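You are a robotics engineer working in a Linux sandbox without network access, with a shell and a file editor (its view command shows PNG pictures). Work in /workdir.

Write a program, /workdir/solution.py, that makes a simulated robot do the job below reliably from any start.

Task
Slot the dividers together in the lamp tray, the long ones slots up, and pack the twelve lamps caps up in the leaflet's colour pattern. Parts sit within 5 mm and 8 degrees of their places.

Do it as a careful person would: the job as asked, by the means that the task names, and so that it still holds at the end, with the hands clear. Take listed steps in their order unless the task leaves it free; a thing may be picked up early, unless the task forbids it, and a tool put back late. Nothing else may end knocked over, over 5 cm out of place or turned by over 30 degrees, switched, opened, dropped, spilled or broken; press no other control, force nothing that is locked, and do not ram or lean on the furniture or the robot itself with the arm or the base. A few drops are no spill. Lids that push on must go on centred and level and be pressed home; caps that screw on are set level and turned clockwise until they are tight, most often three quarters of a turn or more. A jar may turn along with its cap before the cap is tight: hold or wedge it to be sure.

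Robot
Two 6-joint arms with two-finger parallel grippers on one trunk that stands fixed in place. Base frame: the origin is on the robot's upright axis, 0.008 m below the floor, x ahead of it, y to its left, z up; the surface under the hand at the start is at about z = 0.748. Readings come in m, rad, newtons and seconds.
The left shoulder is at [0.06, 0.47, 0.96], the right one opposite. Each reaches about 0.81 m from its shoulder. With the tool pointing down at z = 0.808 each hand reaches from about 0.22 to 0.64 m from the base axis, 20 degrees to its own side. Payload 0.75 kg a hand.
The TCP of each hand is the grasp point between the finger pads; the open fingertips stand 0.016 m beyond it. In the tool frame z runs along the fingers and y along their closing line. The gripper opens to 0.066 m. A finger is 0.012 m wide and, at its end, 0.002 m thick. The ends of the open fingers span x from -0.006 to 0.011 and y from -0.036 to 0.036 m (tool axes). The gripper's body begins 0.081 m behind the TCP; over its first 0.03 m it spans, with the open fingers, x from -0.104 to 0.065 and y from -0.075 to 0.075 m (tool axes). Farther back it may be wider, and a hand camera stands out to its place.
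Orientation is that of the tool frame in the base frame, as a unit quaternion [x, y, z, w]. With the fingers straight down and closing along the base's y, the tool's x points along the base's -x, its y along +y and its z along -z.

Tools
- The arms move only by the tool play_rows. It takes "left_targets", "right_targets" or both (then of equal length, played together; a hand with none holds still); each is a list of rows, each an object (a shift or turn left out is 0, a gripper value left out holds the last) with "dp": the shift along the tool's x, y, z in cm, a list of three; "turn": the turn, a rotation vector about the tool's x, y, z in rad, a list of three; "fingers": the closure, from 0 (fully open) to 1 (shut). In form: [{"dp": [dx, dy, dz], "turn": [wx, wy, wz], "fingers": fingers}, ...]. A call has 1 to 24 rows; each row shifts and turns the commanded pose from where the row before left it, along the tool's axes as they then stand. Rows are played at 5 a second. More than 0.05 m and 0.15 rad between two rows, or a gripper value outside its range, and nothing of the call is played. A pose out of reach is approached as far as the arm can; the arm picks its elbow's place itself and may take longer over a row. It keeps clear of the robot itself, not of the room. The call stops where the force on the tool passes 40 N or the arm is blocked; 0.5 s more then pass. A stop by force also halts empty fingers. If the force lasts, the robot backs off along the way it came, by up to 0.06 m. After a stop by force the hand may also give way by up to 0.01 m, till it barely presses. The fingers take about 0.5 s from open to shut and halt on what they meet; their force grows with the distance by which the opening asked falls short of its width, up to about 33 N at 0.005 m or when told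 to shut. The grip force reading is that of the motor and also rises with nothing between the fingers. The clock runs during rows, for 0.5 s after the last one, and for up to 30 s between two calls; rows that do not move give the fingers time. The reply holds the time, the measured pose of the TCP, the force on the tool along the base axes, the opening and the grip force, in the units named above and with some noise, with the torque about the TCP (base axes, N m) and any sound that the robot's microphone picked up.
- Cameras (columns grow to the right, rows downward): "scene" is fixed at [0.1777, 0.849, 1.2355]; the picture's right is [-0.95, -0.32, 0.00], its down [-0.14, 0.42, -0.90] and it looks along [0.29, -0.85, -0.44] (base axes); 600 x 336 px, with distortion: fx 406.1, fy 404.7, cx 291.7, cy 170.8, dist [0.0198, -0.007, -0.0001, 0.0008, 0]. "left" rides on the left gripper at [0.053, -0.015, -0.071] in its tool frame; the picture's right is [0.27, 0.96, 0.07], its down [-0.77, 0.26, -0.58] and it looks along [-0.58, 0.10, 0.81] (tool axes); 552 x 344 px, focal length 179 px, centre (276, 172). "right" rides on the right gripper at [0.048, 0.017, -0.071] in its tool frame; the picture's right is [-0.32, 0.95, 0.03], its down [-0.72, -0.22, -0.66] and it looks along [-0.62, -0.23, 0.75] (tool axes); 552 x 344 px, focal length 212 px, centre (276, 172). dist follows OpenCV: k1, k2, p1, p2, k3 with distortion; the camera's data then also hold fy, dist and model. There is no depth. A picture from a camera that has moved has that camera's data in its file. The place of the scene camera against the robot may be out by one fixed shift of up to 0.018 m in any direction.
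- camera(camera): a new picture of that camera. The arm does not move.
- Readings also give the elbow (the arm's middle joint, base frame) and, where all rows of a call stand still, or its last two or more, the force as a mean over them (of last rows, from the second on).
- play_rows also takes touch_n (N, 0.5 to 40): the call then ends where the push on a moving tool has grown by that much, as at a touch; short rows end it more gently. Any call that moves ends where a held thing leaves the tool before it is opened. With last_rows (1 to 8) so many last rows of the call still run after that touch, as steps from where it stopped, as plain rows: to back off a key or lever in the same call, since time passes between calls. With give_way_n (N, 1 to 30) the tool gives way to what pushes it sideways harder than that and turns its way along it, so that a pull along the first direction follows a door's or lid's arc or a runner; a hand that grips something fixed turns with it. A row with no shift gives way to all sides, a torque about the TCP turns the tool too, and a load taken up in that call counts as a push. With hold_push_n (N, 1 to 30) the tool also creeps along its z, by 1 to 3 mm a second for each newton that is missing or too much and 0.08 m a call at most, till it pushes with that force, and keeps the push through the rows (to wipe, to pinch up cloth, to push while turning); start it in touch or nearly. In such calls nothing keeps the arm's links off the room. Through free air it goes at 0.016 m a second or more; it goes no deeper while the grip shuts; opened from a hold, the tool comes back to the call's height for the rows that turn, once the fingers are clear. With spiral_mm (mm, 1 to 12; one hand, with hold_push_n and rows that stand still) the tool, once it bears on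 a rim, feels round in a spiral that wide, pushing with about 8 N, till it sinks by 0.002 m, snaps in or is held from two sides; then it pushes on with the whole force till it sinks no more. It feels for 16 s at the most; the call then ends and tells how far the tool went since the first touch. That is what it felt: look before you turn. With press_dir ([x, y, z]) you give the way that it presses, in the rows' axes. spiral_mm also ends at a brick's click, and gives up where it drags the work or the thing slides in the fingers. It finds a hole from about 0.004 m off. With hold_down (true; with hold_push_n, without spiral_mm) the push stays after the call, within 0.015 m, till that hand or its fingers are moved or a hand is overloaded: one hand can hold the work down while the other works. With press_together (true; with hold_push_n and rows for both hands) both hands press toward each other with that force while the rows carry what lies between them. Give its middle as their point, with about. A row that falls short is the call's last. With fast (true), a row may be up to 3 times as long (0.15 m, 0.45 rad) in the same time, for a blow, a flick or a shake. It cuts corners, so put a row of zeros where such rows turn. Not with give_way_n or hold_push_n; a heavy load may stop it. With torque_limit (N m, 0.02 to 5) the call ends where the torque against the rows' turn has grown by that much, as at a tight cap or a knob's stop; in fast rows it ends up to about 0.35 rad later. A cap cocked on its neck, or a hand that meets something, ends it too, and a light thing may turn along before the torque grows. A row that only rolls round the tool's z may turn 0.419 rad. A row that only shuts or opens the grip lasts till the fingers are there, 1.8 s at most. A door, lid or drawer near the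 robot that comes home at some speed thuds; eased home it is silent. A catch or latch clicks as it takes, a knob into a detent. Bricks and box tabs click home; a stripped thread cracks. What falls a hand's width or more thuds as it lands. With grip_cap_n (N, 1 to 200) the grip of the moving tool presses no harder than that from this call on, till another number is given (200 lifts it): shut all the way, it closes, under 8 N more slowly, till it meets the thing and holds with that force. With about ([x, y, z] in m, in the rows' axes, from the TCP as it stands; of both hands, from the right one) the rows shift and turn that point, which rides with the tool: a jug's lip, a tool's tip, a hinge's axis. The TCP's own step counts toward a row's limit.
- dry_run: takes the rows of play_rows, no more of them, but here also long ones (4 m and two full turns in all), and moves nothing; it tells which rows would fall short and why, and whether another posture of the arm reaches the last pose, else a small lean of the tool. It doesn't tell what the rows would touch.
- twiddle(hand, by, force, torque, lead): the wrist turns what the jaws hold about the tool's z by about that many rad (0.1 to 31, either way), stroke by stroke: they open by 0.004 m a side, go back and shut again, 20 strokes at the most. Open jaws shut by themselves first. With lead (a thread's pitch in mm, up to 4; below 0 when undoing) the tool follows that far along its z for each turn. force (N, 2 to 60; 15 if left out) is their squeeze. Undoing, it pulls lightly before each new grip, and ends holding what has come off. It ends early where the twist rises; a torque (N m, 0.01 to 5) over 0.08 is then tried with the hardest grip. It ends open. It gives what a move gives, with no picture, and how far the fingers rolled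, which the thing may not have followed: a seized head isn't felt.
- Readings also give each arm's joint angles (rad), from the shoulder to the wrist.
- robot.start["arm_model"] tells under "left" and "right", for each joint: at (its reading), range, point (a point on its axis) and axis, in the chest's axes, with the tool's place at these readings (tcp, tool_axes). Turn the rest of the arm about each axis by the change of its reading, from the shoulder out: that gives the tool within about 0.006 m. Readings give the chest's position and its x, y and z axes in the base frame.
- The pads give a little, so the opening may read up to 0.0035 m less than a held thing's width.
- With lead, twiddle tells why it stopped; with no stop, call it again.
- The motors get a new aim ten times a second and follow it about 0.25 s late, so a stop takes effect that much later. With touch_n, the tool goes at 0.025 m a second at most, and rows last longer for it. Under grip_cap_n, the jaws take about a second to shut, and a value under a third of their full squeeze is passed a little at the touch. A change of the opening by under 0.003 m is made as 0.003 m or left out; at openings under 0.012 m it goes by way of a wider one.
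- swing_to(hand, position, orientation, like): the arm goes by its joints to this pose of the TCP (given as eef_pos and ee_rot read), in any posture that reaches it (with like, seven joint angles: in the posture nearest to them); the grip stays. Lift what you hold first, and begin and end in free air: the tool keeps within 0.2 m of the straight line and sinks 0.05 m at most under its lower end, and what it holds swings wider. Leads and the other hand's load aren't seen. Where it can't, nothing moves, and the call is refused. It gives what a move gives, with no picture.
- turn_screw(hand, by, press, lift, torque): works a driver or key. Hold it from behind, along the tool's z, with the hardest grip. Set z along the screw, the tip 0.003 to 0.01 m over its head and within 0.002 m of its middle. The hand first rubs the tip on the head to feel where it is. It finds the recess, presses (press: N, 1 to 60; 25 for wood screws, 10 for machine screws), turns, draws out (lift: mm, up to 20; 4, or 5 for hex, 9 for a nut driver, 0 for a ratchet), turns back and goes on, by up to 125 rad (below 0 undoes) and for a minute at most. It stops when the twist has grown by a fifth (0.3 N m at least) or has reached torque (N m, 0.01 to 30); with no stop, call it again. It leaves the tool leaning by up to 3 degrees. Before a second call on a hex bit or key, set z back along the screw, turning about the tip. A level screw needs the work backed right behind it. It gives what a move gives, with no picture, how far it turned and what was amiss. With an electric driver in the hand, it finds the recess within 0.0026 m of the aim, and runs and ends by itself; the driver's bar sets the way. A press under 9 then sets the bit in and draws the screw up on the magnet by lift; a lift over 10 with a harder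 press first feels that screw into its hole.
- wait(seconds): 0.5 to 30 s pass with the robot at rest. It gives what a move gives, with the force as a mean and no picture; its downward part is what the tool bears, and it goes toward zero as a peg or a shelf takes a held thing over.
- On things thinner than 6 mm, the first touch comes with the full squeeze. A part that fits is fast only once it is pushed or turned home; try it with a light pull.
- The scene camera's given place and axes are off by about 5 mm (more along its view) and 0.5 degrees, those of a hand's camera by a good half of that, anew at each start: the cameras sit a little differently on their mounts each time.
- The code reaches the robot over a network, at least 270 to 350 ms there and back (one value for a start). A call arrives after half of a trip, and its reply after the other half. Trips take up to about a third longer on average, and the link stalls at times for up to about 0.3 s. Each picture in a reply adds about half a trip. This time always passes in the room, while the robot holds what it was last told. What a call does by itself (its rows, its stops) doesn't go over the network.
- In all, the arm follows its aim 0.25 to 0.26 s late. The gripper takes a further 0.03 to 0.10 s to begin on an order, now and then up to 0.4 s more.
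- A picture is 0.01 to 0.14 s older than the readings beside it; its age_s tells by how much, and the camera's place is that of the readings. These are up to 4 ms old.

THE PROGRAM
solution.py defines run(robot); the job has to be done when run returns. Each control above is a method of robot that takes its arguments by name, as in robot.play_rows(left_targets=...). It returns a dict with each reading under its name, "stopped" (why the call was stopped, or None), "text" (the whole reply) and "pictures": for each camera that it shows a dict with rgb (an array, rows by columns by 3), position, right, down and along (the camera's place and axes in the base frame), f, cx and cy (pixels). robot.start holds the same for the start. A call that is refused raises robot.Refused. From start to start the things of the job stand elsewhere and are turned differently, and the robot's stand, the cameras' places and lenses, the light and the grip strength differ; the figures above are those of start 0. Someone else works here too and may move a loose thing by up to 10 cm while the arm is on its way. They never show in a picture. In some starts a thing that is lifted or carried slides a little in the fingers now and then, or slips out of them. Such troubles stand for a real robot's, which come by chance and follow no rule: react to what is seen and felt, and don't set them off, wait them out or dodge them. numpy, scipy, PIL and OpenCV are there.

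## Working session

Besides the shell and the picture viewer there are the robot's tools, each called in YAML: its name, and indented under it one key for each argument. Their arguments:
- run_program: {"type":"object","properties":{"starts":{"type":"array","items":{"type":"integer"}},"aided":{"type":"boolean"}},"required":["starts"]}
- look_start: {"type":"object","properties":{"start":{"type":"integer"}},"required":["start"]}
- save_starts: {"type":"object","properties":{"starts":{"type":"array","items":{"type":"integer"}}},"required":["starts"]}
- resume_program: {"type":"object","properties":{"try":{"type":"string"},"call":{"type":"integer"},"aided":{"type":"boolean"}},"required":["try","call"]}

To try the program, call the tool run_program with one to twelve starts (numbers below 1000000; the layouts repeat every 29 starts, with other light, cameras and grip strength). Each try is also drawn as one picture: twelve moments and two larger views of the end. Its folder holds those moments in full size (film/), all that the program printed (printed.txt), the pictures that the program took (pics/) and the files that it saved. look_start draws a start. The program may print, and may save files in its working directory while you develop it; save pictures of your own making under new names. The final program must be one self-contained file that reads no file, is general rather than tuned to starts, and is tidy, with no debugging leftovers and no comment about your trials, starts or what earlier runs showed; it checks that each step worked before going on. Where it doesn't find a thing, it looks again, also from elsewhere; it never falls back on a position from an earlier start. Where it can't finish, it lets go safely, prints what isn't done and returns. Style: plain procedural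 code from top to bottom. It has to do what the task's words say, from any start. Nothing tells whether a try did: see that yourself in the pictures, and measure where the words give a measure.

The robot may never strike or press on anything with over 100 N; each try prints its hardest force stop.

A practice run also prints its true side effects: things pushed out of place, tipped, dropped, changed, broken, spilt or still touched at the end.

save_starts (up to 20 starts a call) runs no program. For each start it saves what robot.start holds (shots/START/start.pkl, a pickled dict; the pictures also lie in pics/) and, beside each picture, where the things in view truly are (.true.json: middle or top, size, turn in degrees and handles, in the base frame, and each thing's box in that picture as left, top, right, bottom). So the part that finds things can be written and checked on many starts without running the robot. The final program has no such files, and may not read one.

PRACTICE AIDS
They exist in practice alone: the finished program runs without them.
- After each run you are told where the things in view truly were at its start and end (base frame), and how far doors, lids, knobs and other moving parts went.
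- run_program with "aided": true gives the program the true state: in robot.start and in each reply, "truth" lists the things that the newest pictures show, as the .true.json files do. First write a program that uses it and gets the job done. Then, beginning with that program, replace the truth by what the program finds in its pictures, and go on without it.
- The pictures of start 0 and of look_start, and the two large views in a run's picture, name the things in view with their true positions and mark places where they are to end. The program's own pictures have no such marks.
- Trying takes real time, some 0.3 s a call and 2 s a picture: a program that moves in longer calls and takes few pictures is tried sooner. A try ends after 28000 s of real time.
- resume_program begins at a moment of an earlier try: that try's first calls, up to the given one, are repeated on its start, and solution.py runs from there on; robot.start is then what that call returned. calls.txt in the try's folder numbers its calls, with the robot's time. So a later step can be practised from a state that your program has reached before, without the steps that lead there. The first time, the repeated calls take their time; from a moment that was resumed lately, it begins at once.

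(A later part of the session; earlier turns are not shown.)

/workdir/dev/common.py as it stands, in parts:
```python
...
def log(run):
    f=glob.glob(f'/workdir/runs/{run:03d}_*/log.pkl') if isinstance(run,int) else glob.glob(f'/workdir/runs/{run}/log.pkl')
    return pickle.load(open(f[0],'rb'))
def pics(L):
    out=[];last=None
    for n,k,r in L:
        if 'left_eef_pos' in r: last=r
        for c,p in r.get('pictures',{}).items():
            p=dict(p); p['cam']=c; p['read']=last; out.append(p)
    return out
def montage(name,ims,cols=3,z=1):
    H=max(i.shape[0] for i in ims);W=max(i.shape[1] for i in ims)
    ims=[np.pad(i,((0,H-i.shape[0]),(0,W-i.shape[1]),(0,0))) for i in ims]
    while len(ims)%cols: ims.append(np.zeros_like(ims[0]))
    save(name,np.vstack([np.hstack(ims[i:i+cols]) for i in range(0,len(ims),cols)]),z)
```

run_program:
  starts: [31,35,38,42,44,49,51,55]
  aided: true

```text
start 31: the program ran to its end; ended at 57 s after 32 calls; force stops 0; side effects: none; picture: runs/012_start31/film.png
truly, at the start (base frame, m): lamp tray middle [0.462, 0.041, 0.764], turned 169.0 degrees; long divider middle [0.311, 0.307, 0.772], turned -106.0 degrees; long divider middle [0.35, 0.296, 0.772], turned -106.0 degrees; short divider middle [0.285, -0.243, 0.772], turned 134.0 degrees; short divider middle [0.314, -0.215, 0.772], turned 134.0 degrees; short divider middle [0.343, -0.187, 0.772], turned 134.0 degrees; red lamp middle [0.256, -0.387, 0.79], turned -177.0 degrees; blue lamp middle [0.41, 0.459, 0.79], turned 98.0 degrees; yellow lamp middle [0.499, 0.242, 0.79], turned 25.0 degrees; red lamp middle [0.58, 0.233, 0.79], turned 77.0 degrees; blue lamp middle [0.387, -0.064, 0.79], turned 162.0 degrees; yellow lamp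 middle [0.56, 0.326, 0.79], turned 20.0 degrees; red lamp middle [0.294, -0.079, 0.79], turned -153.0 degrees; blue lamp middle [0.312, 0.143, 0.79], turned 141.0 degrees; yellow lamp middle [0.462, -0.476, 0.79], turned -66.0 degrees; red lamp middle [0.599, -0.357, 0.79], turned 159.0 degrees
truly, at the end (base frame, m): lamp tray middle [0.462, 0.041, 0.764], turned 169.0 degrees; long divider middle [0.311, 0.307, 0.772], turned -106.0 degrees; long divider middle [0.35, 0.296, 0.772], turned -106.0 degrees; short divider middle [0.285, -0.243, 0.772], turned 134.0 degrees; short divider middle [0.314, -0.215, 0.772], turned 134.0 degrees; short divider middle [0.343, -0.187, 0.772], turned 134.0 degrees; red lamp middle [0.256, -0.387, 0.79], turned -177.0 degrees; blue lamp middle [0.41, 0.459, 0.79], turned 98.0 degrees; yellow lamp middle [0.499, 0.242, 0.79], turned 25.0 degrees; red lamp middle [0.58, 0.233, 0.79], turned 77.0 degrees; blue lamp middle [0.387, -0.064, 0.79], turned 162.0 degrees; yellow lamp middle [0.56, 0.326, 0.79], turned 20.0 degrees; red lamp middle [0.294, -0.079, 0.79], turned -153.0 degrees; blue lamp middle [0.312, 0.143, 0.79], turned 141.0 degrees; yellow lamp middle [0.462, -0.476, 0.79], turned -66.0 degrees; red lamp middle [0.599, -0.357, 0.79], turned 159.0 degrees

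start 35: the program ran to its end; ended at 58 s after 32 calls; force stops 0; side effects: none; picture: runs/012_start35/film.png
truly, at the start (base frame, m): lamp tray middle [0.455, 0.106, 0.761], turned 95.0 degrees; long divider middle [0.292, 0.383, 0.77], turned -77.0 degrees; long divider middle [0.336, 0.392, 0.77], turned -77.0 degrees; short divider middle [0.34, -0.22, 0.77], turned 99.0 degrees; short divider middle [0.384, -0.213, 0.77], turned 99.0 degrees; short divider middle [0.428, -0.206, 0.77], turned 99.0 degrees; red lamp middle [0.479, -0.408, 0.791], turned 109.0 degrees; blue lamp middle [0.657, 0.059, 0.791], turned -119.0 degrees; yellow lamp middle [0.44, 0.265, 0.791], turned -82.0 degrees; red lamp middle [0.674, 0.443, 0.791], turned 126.0 degrees; blue lamp middle [0.414, -0.41, 0.791], turned 120.0 degrees; yellow lamp middle [0.644, -0.049, 0.791], turned 121.0 degrees; red lamp middle [0.314, 0.044, 0.791], turned -94.0 degrees; blue lamp middle [0.636, -0.231, 0.791], turned 37.0 degrees; yellow lamp middle [0.463, 0.354, 0.791], turned 39.0 degrees; red lamp middle [0.656, -0.334, 0.791], turned -100.0 degrees
truly, at the end (base frame, m): lamp tray middle [0.455, 0.106, 0.761], turned 95.0 degrees; long divider middle [0.292, 0.383, 0.77], turned -77.0 degrees; long divider middle [0.336, 0.392, 0.77], turned -77.0 degrees; short divider middle [0.34, -0.22, 0.77], turned 99.0 degrees; short divider middle [0.384, -0.213, 0.77], turned 99.0 degrees; short divider middle [0.428, -0.206, 0.77], turned 99.0 degrees; red lamp middle [0.479, -0.408, 0.791], turned 109.0 degrees; blue lamp middle [0.657, 0.059, 0.791], turned -119.0 degrees; yellow lamp middle [0.44, 0.265, 0.791], turned -82.0 degrees; red lamp middle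 [0.674, 0.443, 0.791], turned 126.0 degrees; blue lamp middle [0.414, -0.41, 0.791], turned 120.0 degrees; yellow lamp middle [0.644, -0.049, 0.791], turned 121.0 degrees; red lamp middle [0.314, 0.044, 0.791], turned -94.0 degrees; blue lamp middle [0.636, -0.231, 0.791], turned 37.0 degrees; yellow lamp middle [0.463, 0.354, 0.791], turned 39.0 degrees; red lamp middle [0.656, -0.334, 0.791], turned -100.0 degrees

start 38: the program ran to its end; ended at 59 s after 32 calls; force stops 0; side effects: none; picture: runs/012_start38/film.png
truly, at the start (base frame, m): lamp tray middle [0.419, -0.127, 0.773], turned -103.0 degrees; long divider middle [0.394, 0.133, 0.781], turned -102.0 degrees; long divider middle [0.432, 0.124, 0.781], turned -102.0 degrees; short divider middle [0.285, -0.336, 0.781], turned 116.0 degrees; short divider middle [0.32, -0.318, 0.781], turned 116.0 degrees; short divider middle [0.355, -0.3, 0.781], turned 116.0 degrees; red lamp middle [0.44, -0.492, 0.799], turned 53.0 degrees; blue lamp middle [0.628, -0.064, 0.799], turned -87.0 degrees; yellow lamp middle [0.455, -0.321, 0.799], turned -173.0 degrees; red lamp middle [0.269, -0.131, 0.799], turned 73.0 degrees; blue lamp middle [0.399, -0.4, 0.799], turned -30.0 degrees; yellow lamp middle [0.67, 0.207, 0.799], turned 128.0 degrees; red lamp middle [0.316, 0.001, 0.799], turned -92.0 degrees; blue lamp middle [0.462, -0.55, 0.799], turned -122.0 degrees; yellow lamp middle [0.568, -0.423, 0.799], turned 157.0 degrees; red lamp middle [0.557, 0.107, 0.799], turned -79.0 degrees
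truly, at the end (base frame, m): lamp tray middle [0.419, -0.127, 0.773], turned -103.0 degrees; long divider middle [0.394, 0.133, 0.781], turned -102.0 degrees; long divider middle [0.432, 0.124, 0.781], turned -102.0 degrees; short divider middle [0.285, -0.336, 0.781], turned 116.0 degrees; short divider middle [0.32, -0.318, 0.781], turned 116.0 degrees; short divider middle [0.355, -0.3, 0.781], turned 116.0 degrees; red lamp middle [0.44, -0.492, 0.799], turned 53.0 degrees; blue lamp middle [0.628, -0.064, 0.799], turned -87.0 degrees; yellow lamp middle [0.455, -0.321, 0.799], turned -173.0 degrees; red lamp middle [0.269, -0.131, 0.799], turned 73.0 degrees; blue lamp middle [0.399, -0.4, 0.799], turned -30.0 degrees; yellow lamp middle [0.67, 0.207, 0.799], turned 128.0 degrees; red lamp middle [0.316, 0.001, 0.799], turned -92.0 degrees; blue lamp middle [0.462, -0.55, 0.799], turned -122.0 degrees; yellow lamp middle [0.568, -0.423, 0.799], turned 157.0 degrees; red lamp middle [0.557, 0.107, 0.799], turned -79.0 degrees

start 42: the program ran to its end; ended at 57 s after 32 calls; force stops 0; side effects: none; picture: runs/012_start42/film.png
truly, at the start (base frame, m): lamp tray middle [0.458, -0.106, 0.768], turned -89.0 degrees; long divider middle [0.326, 0.225, 0.777], turned -105.0 degrees; long divider middle [0.368, 0.214, 0.777], turned -105.0 degrees; short divider middle [0.205, -0.4, 0.772], turned 73.0 degrees; short divider middle [0.265, -0.422, 0.777], turned 74.0 degrees; short divider middle [0.307, -0.434, 0.777], turned 74.0 degrees; blue lamp middle [0.422, -0.407, 0.797], turned 135.0 degrees; yellow lamp middle [0.679, 0.246, 0.797], turned 167.0 degrees; red lamp middle [0.53, 0.295, 0.797], turned -117.0 degrees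; blue lamp middle [0.284, -0.167, 0.797], turned 53.0 degrees; yellow lamp middle [0.642, -0.365, 0.797], turned -118.0 degrees; red lamp middle [0.331, 0.025, 0.797], turned -148.0 degrees; blue lamp middle [0.353, -0.275, 0.797], turned 140.0 degrees; yellow lamp middle [0.508, -0.323, 0.797], turned 77.0 degrees; red lamp middle [0.39, -0.469, 0.797], turned -5.0 degrees; blue lamp middle [0.434, 0.211, 0.797], turned -163.0 degrees
truly, at the end (base frame, m): lamp tray middle [0.458, -0.106, 0.768], turned -89.0 degrees; long divider middle [0.326, 0.225, 0.777], turned -105.0 degrees; long divider middle [0.368, 0.214, 0.777], turned -105.0 degrees; short divider middle [0.205, -0.4, 0.772], turned 73.0 degrees; short divider middle [0.265, -0.422, 0.777], turned 74.0 degrees; short divider middle [0.307, -0.434, 0.777], turned 74.0 degrees; blue lamp middle [0.422, -0.407, 0.797], turned 135.0 degrees; yellow lamp middle [0.679, 0.246, 0.797], turned 167.0 degrees; red lamp middle [0.53, 0.295, 0.797], turned -117.0 degrees; blue lamp middle [0.284, -0.167, 0.797], turned 53.0 degrees; yellow lamp middle [0.642, -0.365, 0.797], turned -118.0 degrees; red lamp middle [0.331, 0.025, 0.797], turned -148.0 degrees; blue lamp middle [0.353, -0.275, 0.797], turned 140.0 degrees; yellow lamp middle [0.508, -0.323, 0.797], turned 77.0 degrees; red lamp middle [0.39, -0.469, 0.797], turned -5.0 degrees; blue lamp middle [0.434, 0.211, 0.797], turned -163.0 degrees

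start 44: the program ran to its end; ended at 58 s after 32 calls; force stops 0; side effects: none; picture: runs/012_start44/film.png
truly, at the start (base frame, m): lamp tray middle [0.52, -0.096, 0.774], turned -115.0 degrees; long divider middle [0.389, 0.173, 0.782], turned -109.0 degrees; long divider middle [0.43, 0.159, 0.782], turned -109.0 degrees; short divider middle [0.357, -0.346, 0.782], turned 71.0 degrees; short divider middle [0.398, -0.36, 0.782], turned 71.0 degrees; short divider middle [0.439, -0.374, 0.782], turned 71.0 degrees; red lamp middle [0.527, -0.274, 0.802], turned -172.0 degrees; yellow lamp middle [0.514, -0.472, 0.802], turned 54.0 degrees; blue lamp middle [0.315, -0.527, 0.802], turned -155.0 degrees; red lamp middle [0.751, 0.269, 0.802], turned 180.0 degrees; yellow lamp middle [0.656, -0.097, 0.802], turned 167.0 degrees; blue lamp middle [0.333, -0.144, 0.802], turned -9.0 degrees; red lamp middle [0.516, 0.299, 0.802], turned -25.0 degrees; yellow lamp middle [0.635, -0.235, 0.802], turned -47.0 degrees; blue lamp middle [0.716, 0.101, 0.802], turned -150.0 degrees; red lamp middle [0.628, 0.2, 0.802], turned -166.0 degrees
truly, at the end (base frame, m): lamp tray middle [0.52, -0.096, 0.774], turned -115.0 degrees; long divider middle [0.389, 0.173, 0.782], turned -109.0 degrees; long divider middle [0.43, 0.159, 0.782], turned -109.0 degrees; short divider middle [0.357, -0.346, 0.782], turned 71.0 degrees; short divider middle [0.398, -0.36, 0.782], turned 71.0 degrees; short divider middle [0.439, -0.374, 0.782], turned 71.0 degrees; red lamp middle [0.527, -0.274, 0.802], turned -172.0 degrees; yellow lamp middle [0.514, -0.472, 0.802], turned 54.0 degrees; blue lamp middle [0.315, -0.527, 0.802], turned -155.0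 degrees; red lamp middle [0.751, 0.269, 0.802], turned 180.0 degrees; yellow lamp middle [0.656, -0.097, 0.802], turned 167.0 degrees; blue lamp middle [0.333, -0.144, 0.802], turned -9.0 degrees; red lamp middle [0.516, 0.299, 0.802], turned -25.0 degrees; yellow lamp middle [0.635, -0.235, 0.802], turned -47.0 degrees; blue lamp middle [0.716, 0.101, 0.802], turned -150.0 degrees; red lamp middle [0.628, 0.2, 0.802], turned -166.0 degrees

start 49: the program ran to its end; ended at 59 s after 32 calls; force stops 0; side effects: none; picture: runs/012_start49/film.png
truly, at the start (base frame, m): lamp tray middle [0.515, 0.028, 0.768], turned -110.0 degrees; long divider middle [0.397, 0.254, 0.777], turned -95.0 degrees; long divider middle [0.442, 0.25, 0.777], turned -95.0 degrees; short divider middle [0.306, -0.287, 0.777], turned 82.0 degrees; short divider middle [0.351, -0.293, 0.777], turned 82.0 degrees; short divider middle [0.396, -0.299, 0.777], turned 82.0 degrees; red lamp middle [0.36, 0.033, 0.798], turned -74.0 degrees; blue lamp middle [0.526, -0.358, 0.798], turned -164.0 degrees; yellow lamp middle [0.61, 0.291, 0.798], turned 102.0 degrees; red lamp middle [0.544, 0.216, 0.798], turned 77.0 degrees; blue lamp middle [0.528, 0.282, 0.798], turned 53.0 degrees; yellow lamp middle [0.608, -0.202, 0.798], turned -177.0 degrees; red lamp middle [0.553, 0.409, 0.798], turned -3.0 degrees; blue lamp middle [0.622, -0.448, 0.798], turned -3.0 degrees; yellow lamp middle [0.417, -0.415, 0.798], turned 156.0 degrees; red lamp middle [0.406, -0.49, 0.798], turned 44.0 degrees
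truly, at the end (base frame, m): lamp tray middle [0.515, 0.028, 0.768], turned -110.0 degrees; long divider middle [0.397, 0.254, 0.777], turned -95.0 degrees; long divider middle [0.442, 0.25, 0.777], turned -95.0 degrees; short divider middle [0.306, -0.287, 0.777], turned 82.0 degrees; short divider middle [0.351, -0.293, 0.777], turned 82.0 degrees; short divider middle [0.396, -0.299, 0.777], turned 82.0 degrees; red lamp middle [0.36, 0.033, 0.798], turned -74.0 degrees; blue lamp middle [0.526, -0.358, 0.798], turned -164.0 degrees; yellow lamp middle [0.61, 0.291, 0.798], turned 102.0 degrees; red lamp middle [0.544, 0.216, 0.798], turned 77.0 degrees; blue lamp middle [0.528, 0.282, 0.798], turned 53.0 degrees; yellow lamp middle [0.608, -0.202, 0.798], turned -177.0 degrees; red lamp middle [0.553, 0.409, 0.798], turned -3.0 degrees; blue lamp middle [0.622, -0.448, 0.798], turned -3.0 degrees; yellow lamp middle [0.417, -0.415, 0.798], turned 156.0 degrees; red lamp middle [0.406, -0.49, 0.798], turned 44.0 degrees

start 51: the program ran to its end; ended at 56 s after 32 calls; force stops 0; side effects: none; picture: runs/012_start51/film.png
truly, at the start (base frame, m): lamp tray middle [0.511, -0.105, 0.758], turned -25.0 degrees; long divider middle [0.427, 0.176, 0.767], turned -102.0 degrees; long divider middle [0.471, 0.166, 0.767], turned -102.0 degrees; short divider middle [0.343, -0.357, 0.767], turned 79.0 degrees; short divider middle [0.388, -0.366, 0.767], turned 79.0 degrees; short divider middle [0.432, -0.374, 0.767], turned 79.0 degrees; red lamp middle [0.514, 0.338, 0.788], turned 40.0 degrees; yellow lamp middle [0.601, -0.281, 0.788], turned -107.0 degrees; blue lamp middle [0.539, 0.199, 0.788], turned -164.0 degrees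; red lamp middle [0.331, -0.202, 0.788], turned 14.0 degrees; yellow lamp middle [0.3, -0.533, 0.788], turned -115.0 degrees; blue lamp middle [0.667, 0.04, 0.788], turned 80.0 degrees; red lamp middle [0.402, -0.53, 0.788], turned 7.0 degrees; yellow lamp middle [0.691, -0.408, 0.788], turned -19.0 degrees; blue lamp middle [0.43, -0.625, 0.788], turned 171.0 degrees; red lamp middle [0.535, 0.031, 0.788], turned -54.0 degrees
truly, at the end (base frame, m): lamp tray middle [0.511, -0.105, 0.758], turned -25.0 degrees; long divider middle [0.427, 0.176, 0.767], turned -102.0 degrees; long divider middle [0.471, 0.166, 0.767], turned -102.0 degrees; short divider middle [0.343, -0.357, 0.767], turned 79.0 degrees; short divider middle [0.388, -0.366, 0.767], turned 79.0 degrees; short divider middle [0.432, -0.374, 0.767], turned 79.0 degrees; red lamp middle [0.514, 0.338, 0.788], turned 40.0 degrees; yellow lamp middle [0.601, -0.281, 0.788], turned -107.0 degrees; blue lamp middle [0.539, 0.199, 0.788], turned -164.0 degrees; red lamp middle [0.331, -0.202, 0.788], turned 14.0 degrees; yellow lamp middle [0.3, -0.533, 0.788], turned -115.0 degrees; blue lamp middle [0.667, 0.04, 0.788], turned 80.0 degrees; red lamp middle [0.402, -0.53, 0.788], turned 7.0 degrees; yellow lamp middle [0.691, -0.408, 0.788], turned -19.0 degrees; blue lamp middle [0.43, -0.625, 0.788], turned 171.0 degrees; red lamp middle [0.535, 0.031, 0.788], turned -54.0 degrees

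start 55: the program ran to its end; ended at 58 s after 32 calls; force stops 0; side effects: none; picture: runs/012_start55/film.png
truly, at the start (base frame, m): lamp tray middle [0.533, -0.027, 0.772], turned -135.0 degrees; long divider middle [0.307, 0.304, 0.78], turned -85.0 degrees; long divider middle [0.348, 0.307, 0.78], turned -85.0 degrees; short divider middle [0.404, -0.274, 0.78], turned 114.0 degrees; short divider middle [0.441, -0.257, 0.78], turned 114.0 degrees; short divider middle [0.479, -0.241, 0.78], turned 114.0 degrees; red lamp middle [0.697, 0.337, 0.799], turned -117.0 degrees; yellow lamp middle [0.34, -0.15, 0.799], turned -79.0 degrees; blue lamp middle [0.635, -0.285, 0.799], turned -26.0 degrees; red lamp middle [0.505, 0.303, 0.799], turned -176.0 degrees; yellow lamp middle [0.643, 0.17, 0.799], turned 104.0 degrees; blue lamp middle [0.347, 0.046, 0.799], turned -10.0 degrees; red lamp middle [0.421, 0.357, 0.799], turned -70.0 degrees; yellow lamp middle [0.555, -0.279, 0.799], turned 5.0 degrees; blue lamp middle [0.535, 0.403, 0.799], turned 126.0 degrees; red lamp middle [0.706, -0.376, 0.799], turned -49.0 degrees
truly, at the end (base frame, m): lamp tray middle [0.533, -0.027, 0.772], turned -135.0 degrees; long divider middle [0.307, 0.304, 0.78], turned -85.0 degrees; long divider middle [0.348, 0.307, 0.78], turned -85.0 degrees; short divider middle [0.404, -0.274, 0.78], turned 114.0 degrees; short divider middle [0.441, -0.257, 0.78], turned 114.0 degrees; short divider middle [0.479, -0.241, 0.78], turned 114.0 degrees; red lamp middle [0.697, 0.337, 0.799], turned -117.0 degrees; yellow lamp middle [0.34, -0.15, 0.799], turned -79.0 degrees; blue lamp middle [0.635, -0.285, 0.799], turned -26.0 degrees; red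 lamp middle [0.505, 0.303, 0.799], turned -176.0 degrees; yellow lamp middle [0.643, 0.17, 0.799], turned 104.0 degrees; blue lamp middle [0.347, 0.046, 0.799], turned -10.0 degrees; red lamp middle [0.421, 0.357, 0.799], turned -70.0 degrees; yellow lamp middle [0.555, -0.279, 0.799], turned 5.0 degrees; blue lamp middle [0.535, 0.403, 0.799], turned 126.0 degrees; red lamp middle [0.706, -0.376, 0.799], turned -49.0 degrees
```

```bash
cd /workdir/dev; head -7 ../runs/012_start42/out.txt; python3 -c "
from common import *
P=pics(log('012_start42'))
montage('a.png',[p['rgb'] for p in P[3:]],4,.75)
"
```

```text
[2 3] [ 324.2  288.9 1079.3] 0.4578446635432497 [-0.6 -0.1  1.6 -0.   1.7 -0.6]
[5 7] [ 346.4  165.4 1070.1] 0.5049537319495573 [-0.8  0.1  1.4  0.   1.5 -0.4]
[7 10] [ 418.   138.1 1054.5] 0.4902642875772577 [-0.9  0.2  1.5  0.3  1.1 -0.8]
[9 12] [ 501.1  397.  1059.9] 0.5046325762659596 [-0.2  0.2  1.4  0.1  1.4 -0.3]
[11 16] [ 366.7  464.7 1057.7] 0.42733356707329107 [-0.  -0.2  1.8  0.   1.5 -1. ]
[13 19] [ 437.8  273.4 1018.5] 0.46751205936123386 [-0.4  0.1  1.6 -0.2  1.3  1. ]
[15 24] [375.4 340.4 978.5] 0.40842656083536866 [-0.4 -0.   1.9 -0.   1.3  2. ]
```

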